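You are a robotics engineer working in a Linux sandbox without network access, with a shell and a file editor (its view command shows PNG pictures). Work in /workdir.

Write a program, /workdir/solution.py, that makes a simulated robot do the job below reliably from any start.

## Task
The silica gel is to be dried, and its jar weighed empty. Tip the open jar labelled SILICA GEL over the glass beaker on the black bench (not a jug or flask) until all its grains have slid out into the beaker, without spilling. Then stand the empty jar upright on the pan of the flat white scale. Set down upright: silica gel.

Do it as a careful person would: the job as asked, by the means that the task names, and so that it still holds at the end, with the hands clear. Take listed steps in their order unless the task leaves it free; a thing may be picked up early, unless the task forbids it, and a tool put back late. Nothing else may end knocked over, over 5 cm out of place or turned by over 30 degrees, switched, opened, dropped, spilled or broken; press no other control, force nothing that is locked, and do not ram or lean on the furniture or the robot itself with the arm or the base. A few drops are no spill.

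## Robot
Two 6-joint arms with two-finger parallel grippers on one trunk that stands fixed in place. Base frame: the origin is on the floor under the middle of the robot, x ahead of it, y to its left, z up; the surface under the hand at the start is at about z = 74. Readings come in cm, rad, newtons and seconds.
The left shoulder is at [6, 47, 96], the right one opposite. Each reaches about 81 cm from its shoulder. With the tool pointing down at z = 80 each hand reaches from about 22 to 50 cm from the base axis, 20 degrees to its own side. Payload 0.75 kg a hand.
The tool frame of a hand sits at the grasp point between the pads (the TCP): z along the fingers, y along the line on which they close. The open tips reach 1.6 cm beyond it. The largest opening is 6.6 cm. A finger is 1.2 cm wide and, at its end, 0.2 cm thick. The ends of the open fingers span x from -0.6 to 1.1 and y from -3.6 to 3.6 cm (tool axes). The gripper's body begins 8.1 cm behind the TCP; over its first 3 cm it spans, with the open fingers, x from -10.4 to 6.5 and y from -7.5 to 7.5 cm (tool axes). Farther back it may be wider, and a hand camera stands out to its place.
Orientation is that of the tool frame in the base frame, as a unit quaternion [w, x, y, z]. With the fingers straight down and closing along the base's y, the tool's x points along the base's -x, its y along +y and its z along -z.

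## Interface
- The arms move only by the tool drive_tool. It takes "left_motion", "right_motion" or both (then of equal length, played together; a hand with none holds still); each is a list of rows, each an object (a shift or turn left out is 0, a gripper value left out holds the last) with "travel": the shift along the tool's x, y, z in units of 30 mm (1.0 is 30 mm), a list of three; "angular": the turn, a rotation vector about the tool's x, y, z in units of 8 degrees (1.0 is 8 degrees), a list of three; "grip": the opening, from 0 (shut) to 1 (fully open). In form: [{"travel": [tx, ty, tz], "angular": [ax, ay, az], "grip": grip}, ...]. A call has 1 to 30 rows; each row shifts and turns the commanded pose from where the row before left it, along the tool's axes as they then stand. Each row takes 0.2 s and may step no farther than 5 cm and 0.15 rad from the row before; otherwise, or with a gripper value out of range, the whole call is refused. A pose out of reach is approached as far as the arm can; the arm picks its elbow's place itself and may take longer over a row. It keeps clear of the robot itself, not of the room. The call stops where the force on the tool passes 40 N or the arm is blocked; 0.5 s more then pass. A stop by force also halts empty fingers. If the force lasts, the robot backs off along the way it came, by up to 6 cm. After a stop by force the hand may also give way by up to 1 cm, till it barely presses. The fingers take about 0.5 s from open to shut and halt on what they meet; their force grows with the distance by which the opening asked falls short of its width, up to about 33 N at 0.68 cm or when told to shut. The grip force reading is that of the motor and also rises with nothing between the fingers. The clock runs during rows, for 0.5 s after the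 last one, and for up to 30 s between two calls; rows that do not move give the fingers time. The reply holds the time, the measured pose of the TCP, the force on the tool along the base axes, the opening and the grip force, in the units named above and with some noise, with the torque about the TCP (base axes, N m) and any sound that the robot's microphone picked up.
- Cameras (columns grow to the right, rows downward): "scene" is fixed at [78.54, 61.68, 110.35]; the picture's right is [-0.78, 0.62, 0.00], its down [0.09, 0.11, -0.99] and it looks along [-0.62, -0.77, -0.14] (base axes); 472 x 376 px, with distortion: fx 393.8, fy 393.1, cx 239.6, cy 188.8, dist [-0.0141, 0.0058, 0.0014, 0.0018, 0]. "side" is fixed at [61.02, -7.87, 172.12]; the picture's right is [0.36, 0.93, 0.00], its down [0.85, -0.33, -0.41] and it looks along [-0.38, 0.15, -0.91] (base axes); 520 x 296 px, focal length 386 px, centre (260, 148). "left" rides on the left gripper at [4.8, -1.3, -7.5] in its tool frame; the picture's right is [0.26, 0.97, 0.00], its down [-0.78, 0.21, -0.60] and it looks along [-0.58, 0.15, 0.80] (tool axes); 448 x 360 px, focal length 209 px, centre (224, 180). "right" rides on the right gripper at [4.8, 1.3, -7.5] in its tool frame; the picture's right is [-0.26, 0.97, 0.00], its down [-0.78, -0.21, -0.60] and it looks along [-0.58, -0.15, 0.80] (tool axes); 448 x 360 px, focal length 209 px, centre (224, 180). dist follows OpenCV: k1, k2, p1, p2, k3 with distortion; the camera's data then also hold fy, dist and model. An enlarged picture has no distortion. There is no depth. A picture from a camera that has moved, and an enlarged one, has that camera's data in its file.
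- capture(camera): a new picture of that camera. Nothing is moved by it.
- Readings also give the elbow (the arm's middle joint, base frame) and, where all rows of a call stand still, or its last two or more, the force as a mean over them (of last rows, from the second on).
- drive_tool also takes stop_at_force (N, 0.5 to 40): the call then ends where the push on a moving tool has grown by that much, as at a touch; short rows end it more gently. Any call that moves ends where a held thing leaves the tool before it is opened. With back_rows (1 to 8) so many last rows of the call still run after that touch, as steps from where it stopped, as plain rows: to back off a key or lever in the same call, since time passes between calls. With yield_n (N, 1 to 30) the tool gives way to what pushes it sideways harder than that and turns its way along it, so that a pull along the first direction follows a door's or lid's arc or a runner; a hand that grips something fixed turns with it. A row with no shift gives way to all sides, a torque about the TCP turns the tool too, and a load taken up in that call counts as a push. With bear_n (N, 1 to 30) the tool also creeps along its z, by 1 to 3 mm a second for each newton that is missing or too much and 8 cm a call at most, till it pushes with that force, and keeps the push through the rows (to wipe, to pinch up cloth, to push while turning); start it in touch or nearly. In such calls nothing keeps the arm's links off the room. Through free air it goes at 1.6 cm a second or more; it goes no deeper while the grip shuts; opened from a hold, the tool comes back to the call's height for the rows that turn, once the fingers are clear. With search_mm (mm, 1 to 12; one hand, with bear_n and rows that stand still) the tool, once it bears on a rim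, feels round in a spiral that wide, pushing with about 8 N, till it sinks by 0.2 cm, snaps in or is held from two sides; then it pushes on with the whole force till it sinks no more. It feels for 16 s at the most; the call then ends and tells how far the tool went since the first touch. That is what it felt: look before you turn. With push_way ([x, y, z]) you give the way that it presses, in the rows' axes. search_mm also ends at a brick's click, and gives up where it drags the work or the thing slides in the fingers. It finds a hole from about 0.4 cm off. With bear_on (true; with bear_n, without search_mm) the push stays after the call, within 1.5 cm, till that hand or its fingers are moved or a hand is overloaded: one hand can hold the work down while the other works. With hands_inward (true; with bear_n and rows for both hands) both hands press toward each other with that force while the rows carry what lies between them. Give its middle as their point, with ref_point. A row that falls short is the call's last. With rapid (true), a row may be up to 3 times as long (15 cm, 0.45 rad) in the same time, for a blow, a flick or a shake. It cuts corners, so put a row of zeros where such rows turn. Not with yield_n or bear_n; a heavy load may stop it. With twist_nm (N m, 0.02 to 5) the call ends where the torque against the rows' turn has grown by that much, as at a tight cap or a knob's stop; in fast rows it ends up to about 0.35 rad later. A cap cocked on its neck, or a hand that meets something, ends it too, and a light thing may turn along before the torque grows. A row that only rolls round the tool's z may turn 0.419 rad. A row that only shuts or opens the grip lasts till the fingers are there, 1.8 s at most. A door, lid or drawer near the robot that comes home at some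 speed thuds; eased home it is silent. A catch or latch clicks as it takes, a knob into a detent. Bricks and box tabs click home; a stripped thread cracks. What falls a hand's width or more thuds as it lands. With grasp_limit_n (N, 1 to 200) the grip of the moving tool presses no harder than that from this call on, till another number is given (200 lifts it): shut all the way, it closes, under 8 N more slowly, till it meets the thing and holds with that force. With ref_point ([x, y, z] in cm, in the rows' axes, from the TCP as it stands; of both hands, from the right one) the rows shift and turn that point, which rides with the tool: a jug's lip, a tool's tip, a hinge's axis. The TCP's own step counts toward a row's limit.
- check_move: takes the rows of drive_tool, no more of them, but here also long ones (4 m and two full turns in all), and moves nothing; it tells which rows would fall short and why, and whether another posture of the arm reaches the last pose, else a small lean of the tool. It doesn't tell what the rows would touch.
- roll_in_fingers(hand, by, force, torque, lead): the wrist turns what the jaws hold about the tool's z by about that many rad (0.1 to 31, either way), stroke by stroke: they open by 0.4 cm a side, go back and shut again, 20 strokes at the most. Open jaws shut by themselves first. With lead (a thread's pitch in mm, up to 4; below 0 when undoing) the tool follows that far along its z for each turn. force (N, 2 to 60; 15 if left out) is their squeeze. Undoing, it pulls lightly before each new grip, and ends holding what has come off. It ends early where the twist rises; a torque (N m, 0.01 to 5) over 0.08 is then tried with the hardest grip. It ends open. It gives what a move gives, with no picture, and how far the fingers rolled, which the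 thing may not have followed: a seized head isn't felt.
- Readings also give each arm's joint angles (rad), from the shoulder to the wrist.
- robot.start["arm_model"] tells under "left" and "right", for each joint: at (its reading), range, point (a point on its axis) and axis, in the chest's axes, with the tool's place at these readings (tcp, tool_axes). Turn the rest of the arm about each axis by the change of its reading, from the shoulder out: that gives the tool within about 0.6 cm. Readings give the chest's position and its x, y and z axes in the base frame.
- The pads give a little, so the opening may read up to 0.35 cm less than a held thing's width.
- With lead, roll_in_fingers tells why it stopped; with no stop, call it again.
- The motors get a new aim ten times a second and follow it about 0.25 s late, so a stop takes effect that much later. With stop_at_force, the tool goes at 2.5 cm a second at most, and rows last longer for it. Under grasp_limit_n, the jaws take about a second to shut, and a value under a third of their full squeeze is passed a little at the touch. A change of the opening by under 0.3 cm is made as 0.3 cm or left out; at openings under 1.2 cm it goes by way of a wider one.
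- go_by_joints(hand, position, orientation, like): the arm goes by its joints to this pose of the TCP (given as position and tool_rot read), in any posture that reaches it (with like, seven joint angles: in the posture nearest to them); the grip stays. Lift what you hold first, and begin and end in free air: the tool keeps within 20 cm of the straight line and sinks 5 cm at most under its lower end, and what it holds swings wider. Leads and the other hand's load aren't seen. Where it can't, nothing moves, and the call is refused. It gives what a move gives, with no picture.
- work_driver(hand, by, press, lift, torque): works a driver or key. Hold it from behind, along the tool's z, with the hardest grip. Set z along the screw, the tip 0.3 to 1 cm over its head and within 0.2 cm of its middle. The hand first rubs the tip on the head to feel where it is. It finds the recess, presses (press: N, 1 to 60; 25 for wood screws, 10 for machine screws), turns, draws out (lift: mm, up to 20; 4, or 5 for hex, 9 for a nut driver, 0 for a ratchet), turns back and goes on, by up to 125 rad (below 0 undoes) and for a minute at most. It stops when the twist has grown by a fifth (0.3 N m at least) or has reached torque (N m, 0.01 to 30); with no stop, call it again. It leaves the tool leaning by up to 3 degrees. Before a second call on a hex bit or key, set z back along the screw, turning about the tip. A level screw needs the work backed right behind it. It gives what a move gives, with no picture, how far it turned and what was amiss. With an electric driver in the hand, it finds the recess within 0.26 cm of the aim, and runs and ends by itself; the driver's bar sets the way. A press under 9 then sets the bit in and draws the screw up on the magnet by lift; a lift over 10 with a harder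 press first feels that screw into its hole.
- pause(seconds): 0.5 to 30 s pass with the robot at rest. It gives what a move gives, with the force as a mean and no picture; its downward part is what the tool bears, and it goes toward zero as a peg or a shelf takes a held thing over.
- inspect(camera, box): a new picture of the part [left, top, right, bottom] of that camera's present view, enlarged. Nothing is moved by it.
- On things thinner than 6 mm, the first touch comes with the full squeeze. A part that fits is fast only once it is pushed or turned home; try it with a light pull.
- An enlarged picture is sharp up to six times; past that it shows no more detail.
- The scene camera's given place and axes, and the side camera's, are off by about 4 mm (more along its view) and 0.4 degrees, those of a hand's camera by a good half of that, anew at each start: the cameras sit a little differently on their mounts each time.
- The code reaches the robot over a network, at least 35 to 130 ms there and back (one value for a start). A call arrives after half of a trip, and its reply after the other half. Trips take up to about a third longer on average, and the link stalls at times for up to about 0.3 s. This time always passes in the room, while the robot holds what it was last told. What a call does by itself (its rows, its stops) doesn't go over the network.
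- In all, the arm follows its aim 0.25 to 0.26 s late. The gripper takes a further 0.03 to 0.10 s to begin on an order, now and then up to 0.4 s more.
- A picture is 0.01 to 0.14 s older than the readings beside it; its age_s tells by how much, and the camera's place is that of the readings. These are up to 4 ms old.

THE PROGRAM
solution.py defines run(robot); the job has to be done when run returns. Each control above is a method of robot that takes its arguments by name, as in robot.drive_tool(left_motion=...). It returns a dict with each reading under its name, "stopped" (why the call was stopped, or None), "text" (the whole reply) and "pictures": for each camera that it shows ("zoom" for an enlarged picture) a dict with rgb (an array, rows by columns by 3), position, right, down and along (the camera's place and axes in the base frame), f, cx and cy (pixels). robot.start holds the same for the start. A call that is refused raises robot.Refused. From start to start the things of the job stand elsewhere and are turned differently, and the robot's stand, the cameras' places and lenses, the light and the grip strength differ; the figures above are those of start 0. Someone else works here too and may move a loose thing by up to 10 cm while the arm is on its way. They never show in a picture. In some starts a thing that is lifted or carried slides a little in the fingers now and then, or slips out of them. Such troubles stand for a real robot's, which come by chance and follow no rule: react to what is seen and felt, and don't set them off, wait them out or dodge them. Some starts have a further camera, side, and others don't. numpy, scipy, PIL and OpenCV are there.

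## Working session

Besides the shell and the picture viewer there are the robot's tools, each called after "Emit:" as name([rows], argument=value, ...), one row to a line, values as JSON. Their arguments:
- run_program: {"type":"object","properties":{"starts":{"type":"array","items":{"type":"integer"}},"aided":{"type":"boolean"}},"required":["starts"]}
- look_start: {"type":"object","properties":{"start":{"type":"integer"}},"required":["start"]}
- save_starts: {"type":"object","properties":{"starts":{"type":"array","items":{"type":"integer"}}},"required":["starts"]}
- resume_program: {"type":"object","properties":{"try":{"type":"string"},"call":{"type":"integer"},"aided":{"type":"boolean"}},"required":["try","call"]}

Start 0 reads:
time_s: 0.0
left_position: [27.21, 10.17, 108.06]
left_tool_rot: [-0.003, 0.001, 1.0, 0.005]
left_force: [-0.3, 0.8, 0.3]
left_wrist_torque: [-0.05, -0.02, -0.01]
left_finger_gap: 6.6
left_grasp_force: 0.1
left_joint angles: [1.047, 0.246, 0.0, 1.178, 0.0, 1.731, 1.047]
left_elbow: [12.49, 35.7, 123.7]
right_position: [27.43, -9.47, 111.48]
right_tool_rot: [-0.003, 0.0, 1.0, -0.005]
right_force: [0.4, -0.4, 0.7]
right_wrist_torque: [0.0, -0.01, 0.0]
right_finger_gap: 6.6
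right_grasp_force: 0.2
right_joint angles: [1.052, 0.307, 0.0, 0.972, 0.0, 1.874, 1.051]
right_elbow: [13.31, -34.21, 122.79]
chest position: [-0.01, -0.0, 96.0]
chest axes: [[1.0, -0.0002, 0.0], [0.0002, 1.0, 0.0], [0.0, 0.0, 1.0]]
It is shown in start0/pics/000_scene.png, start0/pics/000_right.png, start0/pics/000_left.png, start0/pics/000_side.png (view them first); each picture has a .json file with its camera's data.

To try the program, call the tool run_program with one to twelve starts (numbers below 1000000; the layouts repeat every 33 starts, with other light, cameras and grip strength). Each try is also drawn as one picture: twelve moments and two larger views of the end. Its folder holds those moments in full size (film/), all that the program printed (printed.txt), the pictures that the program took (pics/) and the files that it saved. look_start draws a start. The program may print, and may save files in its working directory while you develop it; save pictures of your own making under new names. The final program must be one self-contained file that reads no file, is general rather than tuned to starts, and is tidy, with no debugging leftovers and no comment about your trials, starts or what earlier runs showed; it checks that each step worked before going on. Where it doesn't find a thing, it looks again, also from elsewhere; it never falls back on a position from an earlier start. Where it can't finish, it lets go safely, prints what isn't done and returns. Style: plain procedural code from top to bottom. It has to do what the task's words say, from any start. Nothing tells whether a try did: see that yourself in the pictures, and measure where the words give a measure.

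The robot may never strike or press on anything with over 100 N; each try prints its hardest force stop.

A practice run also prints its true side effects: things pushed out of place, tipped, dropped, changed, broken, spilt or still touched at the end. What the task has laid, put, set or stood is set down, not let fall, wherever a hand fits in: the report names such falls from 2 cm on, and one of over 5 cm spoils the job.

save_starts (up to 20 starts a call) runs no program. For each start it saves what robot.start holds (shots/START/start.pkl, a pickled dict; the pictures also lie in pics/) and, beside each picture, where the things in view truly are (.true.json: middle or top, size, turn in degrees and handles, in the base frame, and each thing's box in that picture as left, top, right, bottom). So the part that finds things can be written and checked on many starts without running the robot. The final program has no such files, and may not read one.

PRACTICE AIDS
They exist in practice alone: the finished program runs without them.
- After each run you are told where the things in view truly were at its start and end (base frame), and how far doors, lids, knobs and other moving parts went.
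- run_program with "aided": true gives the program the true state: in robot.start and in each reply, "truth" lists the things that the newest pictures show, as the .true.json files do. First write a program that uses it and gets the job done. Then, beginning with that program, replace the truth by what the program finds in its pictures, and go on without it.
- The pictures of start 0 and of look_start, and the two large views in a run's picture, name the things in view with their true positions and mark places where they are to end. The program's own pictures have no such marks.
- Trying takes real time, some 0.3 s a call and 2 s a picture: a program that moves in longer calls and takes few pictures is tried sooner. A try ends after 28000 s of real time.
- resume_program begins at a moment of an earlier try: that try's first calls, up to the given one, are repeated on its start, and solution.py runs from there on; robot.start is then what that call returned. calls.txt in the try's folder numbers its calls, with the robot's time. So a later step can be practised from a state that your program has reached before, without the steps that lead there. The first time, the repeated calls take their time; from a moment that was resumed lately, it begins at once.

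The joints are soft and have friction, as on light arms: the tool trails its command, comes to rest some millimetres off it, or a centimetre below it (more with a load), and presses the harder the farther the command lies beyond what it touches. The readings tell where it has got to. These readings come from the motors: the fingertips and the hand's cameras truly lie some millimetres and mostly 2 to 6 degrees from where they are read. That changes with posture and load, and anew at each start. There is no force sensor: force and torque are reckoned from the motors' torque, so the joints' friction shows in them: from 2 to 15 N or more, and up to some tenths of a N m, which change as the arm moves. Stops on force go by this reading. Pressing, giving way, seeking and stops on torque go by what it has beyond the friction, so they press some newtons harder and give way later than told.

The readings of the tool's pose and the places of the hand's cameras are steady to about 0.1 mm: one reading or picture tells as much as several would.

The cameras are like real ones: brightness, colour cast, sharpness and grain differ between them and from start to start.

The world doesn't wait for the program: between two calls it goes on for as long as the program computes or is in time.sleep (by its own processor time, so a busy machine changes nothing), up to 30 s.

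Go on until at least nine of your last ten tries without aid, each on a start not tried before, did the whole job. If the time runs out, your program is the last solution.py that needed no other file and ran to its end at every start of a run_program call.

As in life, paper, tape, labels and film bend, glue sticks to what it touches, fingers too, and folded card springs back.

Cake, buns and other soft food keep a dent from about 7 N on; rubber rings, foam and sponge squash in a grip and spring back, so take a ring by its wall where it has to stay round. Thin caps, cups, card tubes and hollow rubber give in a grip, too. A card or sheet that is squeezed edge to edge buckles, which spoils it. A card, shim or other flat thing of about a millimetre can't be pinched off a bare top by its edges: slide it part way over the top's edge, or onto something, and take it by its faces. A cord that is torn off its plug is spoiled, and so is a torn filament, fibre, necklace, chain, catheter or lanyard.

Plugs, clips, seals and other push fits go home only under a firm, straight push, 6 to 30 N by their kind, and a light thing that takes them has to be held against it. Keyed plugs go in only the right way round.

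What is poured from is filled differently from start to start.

```bash
cd /workdir; ls -laR . | head -50; for f in start0/pics/*.json; do echo $f; cat $f; echo; done; nproc; free -g; python3 -c "import cv2, scipy, numpy; print(cv2.__version__, scipy.__version__, numpy.__version__)"; pip list 2>/dev/null
```

```text
.:
total 16
drwxr-xr-x  4 agent agent 4096 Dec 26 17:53 .
drwxr-xr-x 22 root  root  4096 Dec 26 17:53 ..
drwxr-xr-x  2 agent agent 4096 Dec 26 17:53 pics
drwxr-xr-x  3 agent agent 4096 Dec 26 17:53 start0

./pics:
total 8
drwxr-xr-x 2 agent agent 4096 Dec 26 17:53 .
drwxr-xr-x 4 agent agent 4096 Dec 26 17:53 ..

./start0:
total 12
drwxr-xr-x 3 agent agent 4096 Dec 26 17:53 .
drwxr-xr-x 4 agent agent 4096 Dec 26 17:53 ..
drwxr-xr-x 2 agent agent 4096 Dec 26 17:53 pics

./start0/pics:
total 968
drwxr-xr-x 2 agent agent   4096 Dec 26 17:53 .
drwxr-xr-x 3 agent agent   4096 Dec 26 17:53 ..
-rw-r--r-- 1 agent agent    194 Jan  1  1970 000_left.json
-rw-r--r-- 1 agent agent 249596 Jan  1  1970 000_left.png
-rw-r--r-- 1 agent agent    196 Jan  1  1970 000_right.json
-rw-r--r-- 1 agent agent 223807 Jan  1  1970 000_right.png
-rw-r--r-- 1 agent agent    274 Jan  1  1970 000_scene.json
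-rw-r--r-- 1 agent agent 252379 Jan  1  1970 000_scene.png
-rw-r--r-- 1 agent agent    194 Jan  1  1970 000_side.json
-rw-r--r-- 1 agent agent 235979 Jan  1  1970 000_side.png
start0/pics/000_left.json
{"position": [22.52, 8.95, 115.53], "right": [-0.2543, 0.9671, 0.012], "down": [0.7801, 0.1977, 0.5936], "along": [0.5717, 0.1603, -0.8046], "f": 209.0, "cx": 224.0, "cy": 180.0, "age_s": 0.052}
start0/pics/000_right.json
{"position": [22.68, -8.11, 118.96], "right": [0.2559, 0.9666, -0.0118], "down": [0.7791, -0.199, 0.5945], "along": [0.5722, -0.1613, -0.804], "f": 209.0, "cx": 224.0, "cy": 180.0, "age_s": 0.045}
start0/pics/000_scene.json
{"position": [78.54, 61.68, 110.35], "right": [-0.7815, 0.6239, 0.0], "down": [0.0853, 0.1068, -0.9906], "along": [-0.6181, -0.7742, -0.1366], "f": 393.8, "cx": 239.6, "cy": 188.8, "fy": 393.1, "dist": [-0.0141, 0.0058, 0.0014, 0.0018, 0], "model": "radial", "age_s": 0.074}
start0/pics/000_side.json
{"position": [61.02, -7.87, 172.12], "right": [0.3568, 0.9342, 0.0], "down": [0.8534, -0.326, -0.4067], "along": [-0.3799, 0.1451, -0.9136], "f": 385.8, "cx": 260.0, "cy": 148.0, "age_s": 0.059}
2
               total        used        free      shared  buff/cache   available
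Mem:               3           0           3           0           0           3
Swap:              0           0           0
4.12.0 1.16.1 2.3.5
```

View /workdir/start0/pics/000_scene.png

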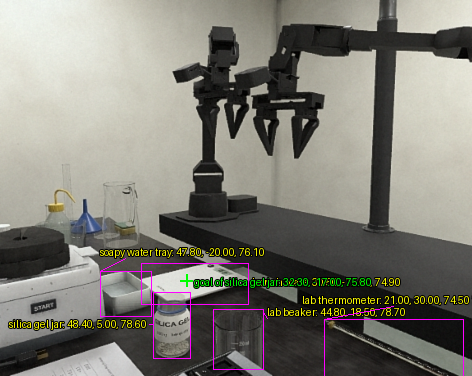

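View /workdir/start0/pics/000_side.png

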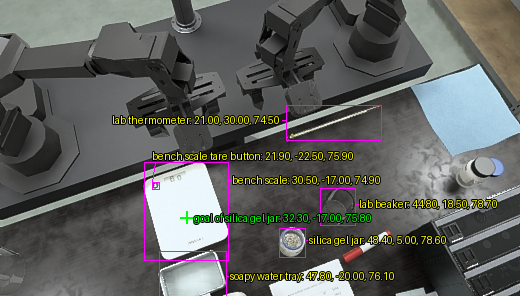

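View /workdir/start0/pics/000_left.png

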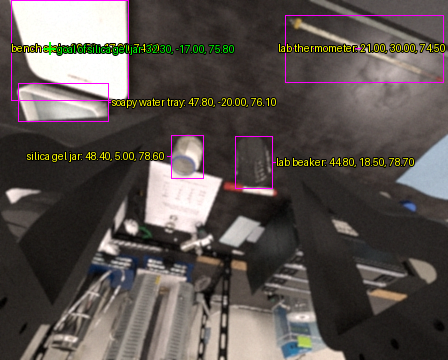

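View /workdir/start0/pics/000_right.png

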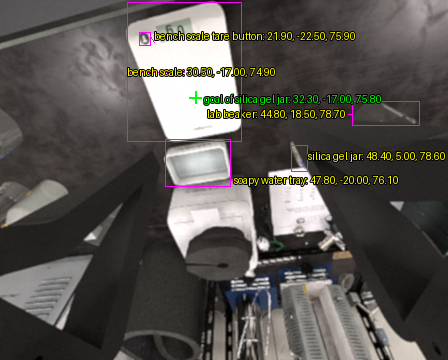

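Emit:
save_starts(starts=[0,1,2,3,4,5,6,7,8,9,10,11,12,13,14,15,16,17,18,19])

```text
shots/0: start.pkl, pics/000_scene.true.json, pics/000_right.true.json, pics/000_left.true.json, pics/000_side.true.json
shots/1: start.pkl, pics/000_scene.true.json, pics/000_right.true.json, pics/000_left.true.json, pics/000_side.true.json
shots/2: start.pkl, pics/000_scene.true.json, pics/000_right.true.json, pics/000_left.true.json, pics/000_side.true.json
shots/3: start.pkl, pics/000_scene.true.json, pics/000_right.true.json, pics/000_left.true.json, pics/000_side.true.json
shots/4: start.pkl, pics/000_scene.true.json, pics/000_right.true.json, pics/000_left.true.json, pics/000_side.true.json
shots/5: start.pkl, pics/000_scene.true.json, pics/000_right.true.json, pics/000_left.true.json, pics/000_side.true.json
shots/6: start.pkl, pics/000_scene.true.json, pics/000_right.true.json, pics/000_left.true.json, pics/000_side.true.json
shots/7: start.pkl, pics/000_scene.true.json, pics/000_right.true.json, pics/000_left.true.json, pics/000_side.true.json
shots/8: start.pkl, pics/000_scene.true.json, pics/000_right.true.json, pics/000_left.true.json, pics/000_side.true.json
shots/9: start.pkl, pics/000_scene.true.json, pics/000_right.true.json, pics/000_left.true.json, pics/000_side.true.json
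shots/10: start.pkl, pics/000_scene.true.json, pics/000_right.true.json, pics/000_left.true.json, pics/000_side.true.json
shots/11: start.pkl, pics/000_scene.true.json, pics/000_right.true.json, pics/000_left.true.json, pics/000_side.true.json
shots/12: start.pkl, pics/000_scene.true.json, pics/000_right.true.json, pics/000_left.true.json, pics/000_side.true.json
shots/13: start.pkl, pics/000_scene.true.json, pics/000_right.true.json, pics/000_left.true.json, pics/000_side.true.json
shots/14: start.pkl, pics/000_scene.true.json, pics/000_right.true.json, pics/000_left.true.json, pics/000_side.true.json
shots/15: start.pkl, pics/000_scene.true.json, pics/000_right.true.json, pics/000_left.true.json, pics/000_side.true.json
shots/16: start.pkl, pics/000_scene.true.json, pics/000_right.true.json, pics/000_left.true.json, pics/000_side.true.json
shots/17: start.pkl, pics/000_scene.true.json, pics/000_right.true.json, pics/000_left.true.json, pics/000_side.true.json
shots/18: start.pkl, pics/000_scene.true.json, pics/000_right.true.json, pics/000_left.true.json, pics/000_side.true.json
shots/19: start.pkl, pics/000_scene.true.json, pics/000_right.true.json, pics/000_left.true.json, pics/000_side.true.json
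```

```bash
cd /workdir; ls -R shots/0; for f in shots/0/pics/*.true.json; do echo $f; cat $f; echo; done; python3 -c "
import pickle
s=pickle.load(open('shots/0/start.pkl','rb'))
for k,v in s.items():
    if k=='pictures':
        for c,p in v.items(): print(c,{a:(b if a!='rgb' else b.shape) for a,b in p.items()})
    else: print(k,':',v)
"
```

```text
shots/0:
pics
start.pkl

shots/0/pics:
000_left.json
000_left.png
000_left.true.json
000_right.json
000_right.png
000_right.true.json
000_scene.json
000_scene.png
000_scene.true.json
000_side.json
000_side.png
000_side.true.json
shots/0/pics/000_left.true.json
{"time_s": 0.0, "things": [{"name": "silica gel jar", "centre": [48.4, 5.0, 78.6], "size": [6.0, 6.0, 9.3], "yaw": 152.0, "tilt": 0, "foot_top_z": [74.0, 83.3], "box": [171, 135, 203, 178]}, {"name": "lab beaker", "centre": [44.8, 18.5, 78.7], "size": [7.5, 7.1, 9.5], "yaw": 144.0, "tilt": 0, "foot_top_z": [74.0, 83.5], "box": [235, 136, 272, 188]}, {"name": "bench scale pan", "top": [32.3, -17.0, 75.8], "size": [14.6, 14.0], "yaw": -90.0}, {"name": "bench scale", "centre": [30.5, -17.0, 74.9], "size": [17.0, 22.0, 1.8], "yaw": -90.0, "tilt": 0, "foot_top_z": [74.0, 75.8], "box": [11, 0, 128, 100]}, {"name": "bench scale tare button", "centre": [21.9, -22.5, 75.9], "handles": [[21.9, -22.5, 76.1]], "moves": "slides", "axis": [0.0, 0.0, -1.0], "now": -0.0, "shut_open": [0.0, 0.2]}, {"name": "lab thermometer", "centre": [21.0, 30.0, 74.5], "size": [30.0, 1.1, 1.1], "yaw": -90.0, "tilt": 0, "foot_top_z": [74.0, 75.1], "box": [285, 15, 443, 82]}, {"name": "soapy water tray", "centre": [47.8, -20.0, 76.1], "size": [14.0, 8.8, 4.2], "yaw": -90.0, "tilt": 0, "foot_top_z": [74.0, 78.2], "box": [18, 83, 108, 121]}]}
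shots/0/pics/000_right.true.json
{"time_s": 0.0, "things": [{"name": "silica gel jar", "centre": [48.4, 5.0, 78.6], "size": [6.0, 6.0, 9.3], "yaw": 152.0, "tilt": 0, "foot_top_z": [74.0, 83.3], "box": [291, 145, 307, 171]}, {"name": "lab beaker", "centre": [44.8, 18.5, 78.7], "size": [7.5, 7.1, 9.5], "yaw": 144.0, "tilt": 0, "foot_top_z": [74.0, 83.5], "box": [352, 101, 419, 125]}, {"name": "bench scale pan", "top": [32.3, -17.0, 75.8], "size": [14.6, 14.0], "yaw": -90.0}, {"name": "bench scale", "centre": [30.5, -17.0, 74.9], "size": [17.0, 22.0, 1.8], "yaw": -90.0, "tilt": 0, "foot_top_z": [74.0, 75.8], "box": [127, 2, 241, 141]}, {"name": "bench scale tare button", "centre": [21.9, -22.5, 75.9], "handles": [[21.9, -22.5, 76.1]], "moves": "slides", "axis": [0.0, 0.0, -1.0], "now": -0.0, "shut_open": [0.0, 0.2], "box": [139, 32, 150, 45]}, {"name": "lab thermometer", "centre": [21.0, 30.0, 74.5], "size": [30.0, 1.1, 1.1], "yaw": -90.0, "tilt": 0, "foot_top_z": [74.0, 75.1]}, {"name": "soapy water tray", "centre": [47.8, -20.0, 76.1], "size": [14.0, 8.8, 4.2], "yaw": -90.0, "tilt": 0, "foot_top_z": [74.0, 78.2], "box": [165, 139, 230, 186]}]}
shots/0/pics/000_scene.true.json
{"time_s": 0.0, "things": [{"name": "silica gel jar", "centre": [48.4, 5.0, 78.6], "size": [6.0, 6.0, 9.3], "yaw": 152.0, "tilt": 0, "foot_top_z": [74.0, 83.3], "box": [153, 292, 190, 358]}, {"name": "lab beaker", "centre": [44.8, 18.5, 78.7], "size": [7.5, 7.1, 9.5], "yaw": 144.0, "tilt": 0, "foot_top_z": [74.0, 83.5], "box": [213, 309, 263, 369]}, {"name": "bench scale pan", "top": [32.3, -17.0, 75.8], "size": [14.6, 14.0], "yaw": -90.0}, {"name": "bench scale", "centre": [30.5, -17.0, 74.9], "size": [17.0, 22.0, 1.8], "yaw": -90.0, "tilt": 0, "foot_top_z": [74.0, 75.8], "box": [141, 263, 248, 304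]}, {"name": "bench scale tare button", "centre": [21.9, -22.5, 75.9], "handles": [[21.9, -22.5, 76.1]], "moves": "slides", "axis": [0.0, 0.0, -1.0], "now": -0.0, "shut_open": [0.0, 0.2]}, {"name": "lab thermometer", "centre": [21.0, 30.0, 74.5], "size": [30.0, 1.1, 1.1], "yaw": -90.0, "tilt": 0, "foot_top_z": [74.0, 75.1], "box": [324, 319, 463, 383]}, {"name": "soapy water tray", "centre": [47.8, -20.0, 76.1], "size": [14.0, 8.8, 4.2], "yaw": -90.0, "tilt": 0, "foot_top_z": [74.0, 78.2], "box": [100, 271, 151, 316]}]}
shots/0/pics/000_side.true.json
{"time_s": 0.0, "things": [{"name": "silica gel jar", "centre": [48.4, 5.0, 78.6], "size": [6.0, 6.0, 9.3], "yaw": 152.0, "tilt": 0, "foot_top_z": [74.0, 83.3], "box": [279, 228, 305, 257]}, {"name": "lab beaker", "centre": [44.8, 18.5, 78.7], "size": [7.5, 7.1, 9.5], "yaw": 144.0, "tilt": 0, "foot_top_z": [74.0, 83.5], "box": [320, 188, 355, 225]}, {"name": "bench scale pan", "top": [32.3, -17.0, 75.8], "size": [14.6, 14.0], "yaw": -90.0}, {"name": "bench scale", "centre": [30.5, -17.0, 74.9], "size": [17.0, 22.0, 1.8], "yaw": -90.0, "tilt": 0, "foot_top_z": [74.0, 75.8], "box": [144, 162, 228, 260]}, {"name": "bench scale tare button", "centre": [21.9, -22.5, 75.9], "handles": [[21.9, -22.5, 76.1]], "moves": "slides", "axis": [0.0, 0.0, -1.0], "now": -0.0, "shut_open": [0.0, 0.2], "box": [152, 182, 159, 189]}, {"name": "lab thermometer", "centre": [21.0, 30.0, 74.5], "size": [30.0, 1.1, 1.1], "yaw": -90.0, "tilt": 0, "foot_top_z": [74.0, 75.1], "box": [286, 105, 381, 140]}, {"name": "soapy water tray", "centre": [47.8, -20.0, 76.1], "size": [14.0, 8.8, 4.2], "yaw": -90.0, "tilt": 0, "foot_top_z": [74.0, 78.2], "box": [159, 251, 226, 296]}]}
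stopped : None
text : time_s: 0.0
left_position: [27.21, 10.17, 108.06]
left_tool_rot: [-0.003, 0.001, 1.0, 0.005]
left_force: [-0.3, 0.8, 0.3]
left_wrist_torque: [-0.05, -0.02, -0.01]
left_finger_gap: 6.6
left_grasp_force: 0.1
left_joint angles: [1.047, 0.246, 0.0, 1.178, 0.0, 1.731, 1.047]
left_elbow: [12.49, 35.7, 123.7]
right_position: [27.43, -9.47, 111.48]
right_tool_rot: [-0.003, 0.0, 1.0, -0.005]
right_force: [0.4, -0.4, 0.7]
right_wrist_torque: [0.0, -0.01, 0.0]
right_finger_gap: 6.6
right_grasp_force: 0.2
right_joint angles: [1.052, 0.307, 0.0, 0.972, 0.0, 1.874, 1.051]
right_elbow: [13.31, -34.21, 122.79]
chest position: [-0.01, -0.0, 96.0]
chest axes: [[1.0, -0.0002, 0.0], [0.0002, 1.0, 0.0], [0.0, 0.0, 1.0]]
time_s : 0.0
left_position : [27.21, 10.17, 108.06]
left_tool_rot : [-0.003, 0.001, 1.0, 0.005]
left_force : [-0.3, 0.8, 0.3]
left_wrist_torque : [-0.05, -0.02, -0.01]
left_finger_gap : 6.6
left_grasp_force : 0.1
left_joint angles : [1.047, 0.246, 0.0, 1.178, 0.0, 1.731, 1.047]
left_elbow : [12.49, 35.7, 123.7]
right_position : [27.43, -9.47, 111.48]
right_tool_rot : [-0.003, 0.0, 1.0, -0.005]
right_force : [0.4, -0.4, 0.7]
right_wrist_torque : [0.0, -0.01, 0.0]
right_finger_gap : 6.6
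right_grasp_force : 0.2
right_joint angles : [1.052, 0.307, 0.0, 0.972, 0.0, 1.874, 1.051]
right_elbow : [13.31, -34.21, 122.79]
chest position : [-0.01, -0.0, 96.0]
chest axes : [[1.0, -0.0002, 0.0], [0.0002, 1.0, 0.0], [0.0, 0.0, 1.0]]
scene {'position': array([ 78.54,  61.68, 110.35]), 'right': array([-0.7815,  0.6239,  0.    ]), 'down': array([ 0.0853,  0.1068, -0.9906]), 'along': array([-0.6181, -0.7742, -0.1366]), 'f': 393.8, 'cx': 239.6, 'cy': 188.8, 'fy': 393.1, 'dist': array([-0.0141,  0.0058,  0.0014,  0.0018,  0.    ]), 'model': 'radial', 'age_s': 0.074, 'rgb': (376, 472, 3)}
right {'position': array([ 22.68,  -8.11, 118.96]), 'right': array([ 0.2559,  0.9666, -0.0118]), 'down': array([ 0.7791, -0.199 ,  0.5945]), 'along': array([ 0.5722, -0.1613, -0.804 ]), 'f': 209.0, 'cx': 224.0, 'cy': 180.0, 'age_s': 0.045, 'rgb': (360, 448, 3)}
left {'position': array([ 22.52,   8.95, 115.53]), 'right': array([-0.2543,  0.9671,  0.012 ]), 'down': array([0.7801, 0.1977, 0.5936]), 'along': array([ 0.5717,  0.1603, -0.8046]), 'f': 209.0, 'cx': 224.0, 'cy': 180.0, 'age_s': 0.052, 'rgb': (360, 448, 3)}
side {'position': array([ 61.02,  -7.87, 172.12]), 'right': array([0.3568, 0.9342, 0.    ]), 'down': array([ 0.8534, -0.326 , -0.4067]), 'along': array([-0.3799,  0.1451, -0.9136]), 'f': 385.8, 'cx': 260.0, 'cy': 148.0, 'age_s': 0.059, 'rgb': (296, 520, 3)}
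arm_model : {'left': {'at': [1.0479, 0.24557, 0.0, 1.17897, 0.0007, 1.73049, 1.04632], 'range': [[-3.05433, 3.05433], [-1.81514, 1.22173], [0.0, 0.0], [0.03491, 3.10669], [-3.05433, 3.05433], [-1.8326, 2.19911], [-3.05433, 3.05433]], 'point': [[6.0, 47.0, -4.8], [6.0, 47.0, 0.0], [6.0, 47.0, 0.0], [12.53, 35.68, 27.65], [22.41, 18.54, 30.57], [27.35, 9.96, 32.03], [27.27, 10.08, 21.55]], 'axis': [[0.0, 0.0, -1.0], [0.8664, 0.4994, 0.0], [0.0, 0.0, 0.0], [0.8664, 0.4994, 0.0], [-0.4941, 0.8571, -0.1458], [0.8664, 0.4993, -0.0007], [0.0073, -0.0112, 0.9999]], 'slides': [False, False, False, False, False, False, False], 'tcp': [27.21, 10.19, 12.06], 'tool_axes': [[-1.0, 0.0008, 0.0065], [0.0009, 0.9999, 0.0112], [-0.0065, 0.0112, -0.9999]]}, 'right': {'at': [1.05191, 0.30648, 0.0, 0.9725, 0.00052, 1.87466, 1.05034], 'range': [[-3.05433, 3.05433], [-1.81514, 1.22173], [0.0, 0.0], [0.03491, 3.10669], [-3.05433, 3.05433], [-1.8326, 2.19911], [-3.05433, 3.05433]], 'point': [[6.0, -47.0, -4.81], [6.0, -47.0, 0.0], [6.0, -47.0, 0.0], [13.3, -34.21, 26.81], [22.8, -17.58, 32.56], [27.55, -9.26, 35.44], [27.48, -9.37, 24.97]], 'axis': [[0.0, 0.0, 1.0], [-0.8684, 0.4959, 0.0], [0.0, 0.0, 0.0], [-0.8684, 0.4959, 0.0], [0.4749, 0.8316, 0.2878], [-0.8684, 0.4958, 0.0005], [-0.0064, -0.0101, -0.9999]], 'slides': [False, False, False, False, False, False, False], 'tcp': [27.43, -9.46, 15.47], 'tool_axes': [[-1.0, -0.0009, 0.0056], [-0.001, 0.9999, -0.0101], [-0.0056, -0.0101, -0.9999]]}}
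```

Emit:
save_starts(starts=[20,21,22,23,24,25,26,27,28,29,30,31,32,33,34,35,36,37,38,39])

```text
shots/20: start.pkl, pics/000_scene.true.json, pics/000_right.true.json, pics/000_left.true.json, pics/000_side.true.json
shots/21: start.pkl, pics/000_scene.true.json, pics/000_right.true.json, pics/000_left.true.json, pics/000_side.true.json
shots/22: start.pkl, pics/000_scene.true.json, pics/000_right.true.json, pics/000_left.true.json, pics/000_side.true.json
shots/23: start.pkl, pics/000_scene.true.json, pics/000_right.true.json, pics/000_left.true.json, pics/000_side.true.json
shots/24: start.pkl, pics/000_scene.true.json, pics/000_right.true.json, pics/000_left.true.json, pics/000_side.true.json
shots/25: start.pkl, pics/000_scene.true.json, pics/000_right.true.json, pics/000_left.true.json, pics/000_side.true.json
shots/26: start.pkl, pics/000_scene.true.json, pics/000_right.true.json, pics/000_left.true.json, pics/000_side.true.json
shots/27: start.pkl, pics/000_scene.true.json, pics/000_right.true.json, pics/000_left.true.json, pics/000_side.true.json
shots/28: start.pkl, pics/000_scene.true.json, pics/000_right.true.json, pics/000_left.true.json, pics/000_side.true.json
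shots/29: start.pkl, pics/000_scene.true.json, pics/000_right.true.json, pics/000_left.true.json, pics/000_side.true.json
shots/30: start.pkl, pics/000_scene.true.json, pics/000_right.true.json, pics/000_left.true.json, pics/000_side.true.json
shots/31: start.pkl, pics/000_scene.true.json, pics/000_right.true.json, pics/000_left.true.json, pics/000_side.true.json
shots/32: start.pkl, pics/000_scene.true.json, pics/000_right.true.json, pics/000_left.true.json, pics/000_side.true.json
shots/33: start.pkl, pics/000_scene.true.json, pics/000_right.true.json, pics/000_left.true.json, pics/000_side.true.json
shots/34: start.pkl, pics/000_scene.true.json, pics/000_right.true.json, pics/000_left.true.json, pics/000_side.true.json
shots/35: start.pkl, pics/000_scene.true.json, pics/000_right.true.json, pics/000_left.true.json, pics/000_side.true.json
shots/36: start.pkl, pics/000_scene.true.json, pics/000_right.true.json, pics/000_left.true.json, pics/000_side.true.json
shots/37: start.pkl, pics/000_scene.true.json, pics/000_right.true.json, pics/000_left.true.json, pics/000_side.true.json
shots/38: start.pkl, pics/000_scene.true.json, pics/000_right.true.json, pics/000_left.true.json, pics/000_side.true.json
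shots/39: start.pkl, pics/000_scene.true.json, pics/000_right.true.json, pics/000_left.true.json, pics/000_side.true.json
```

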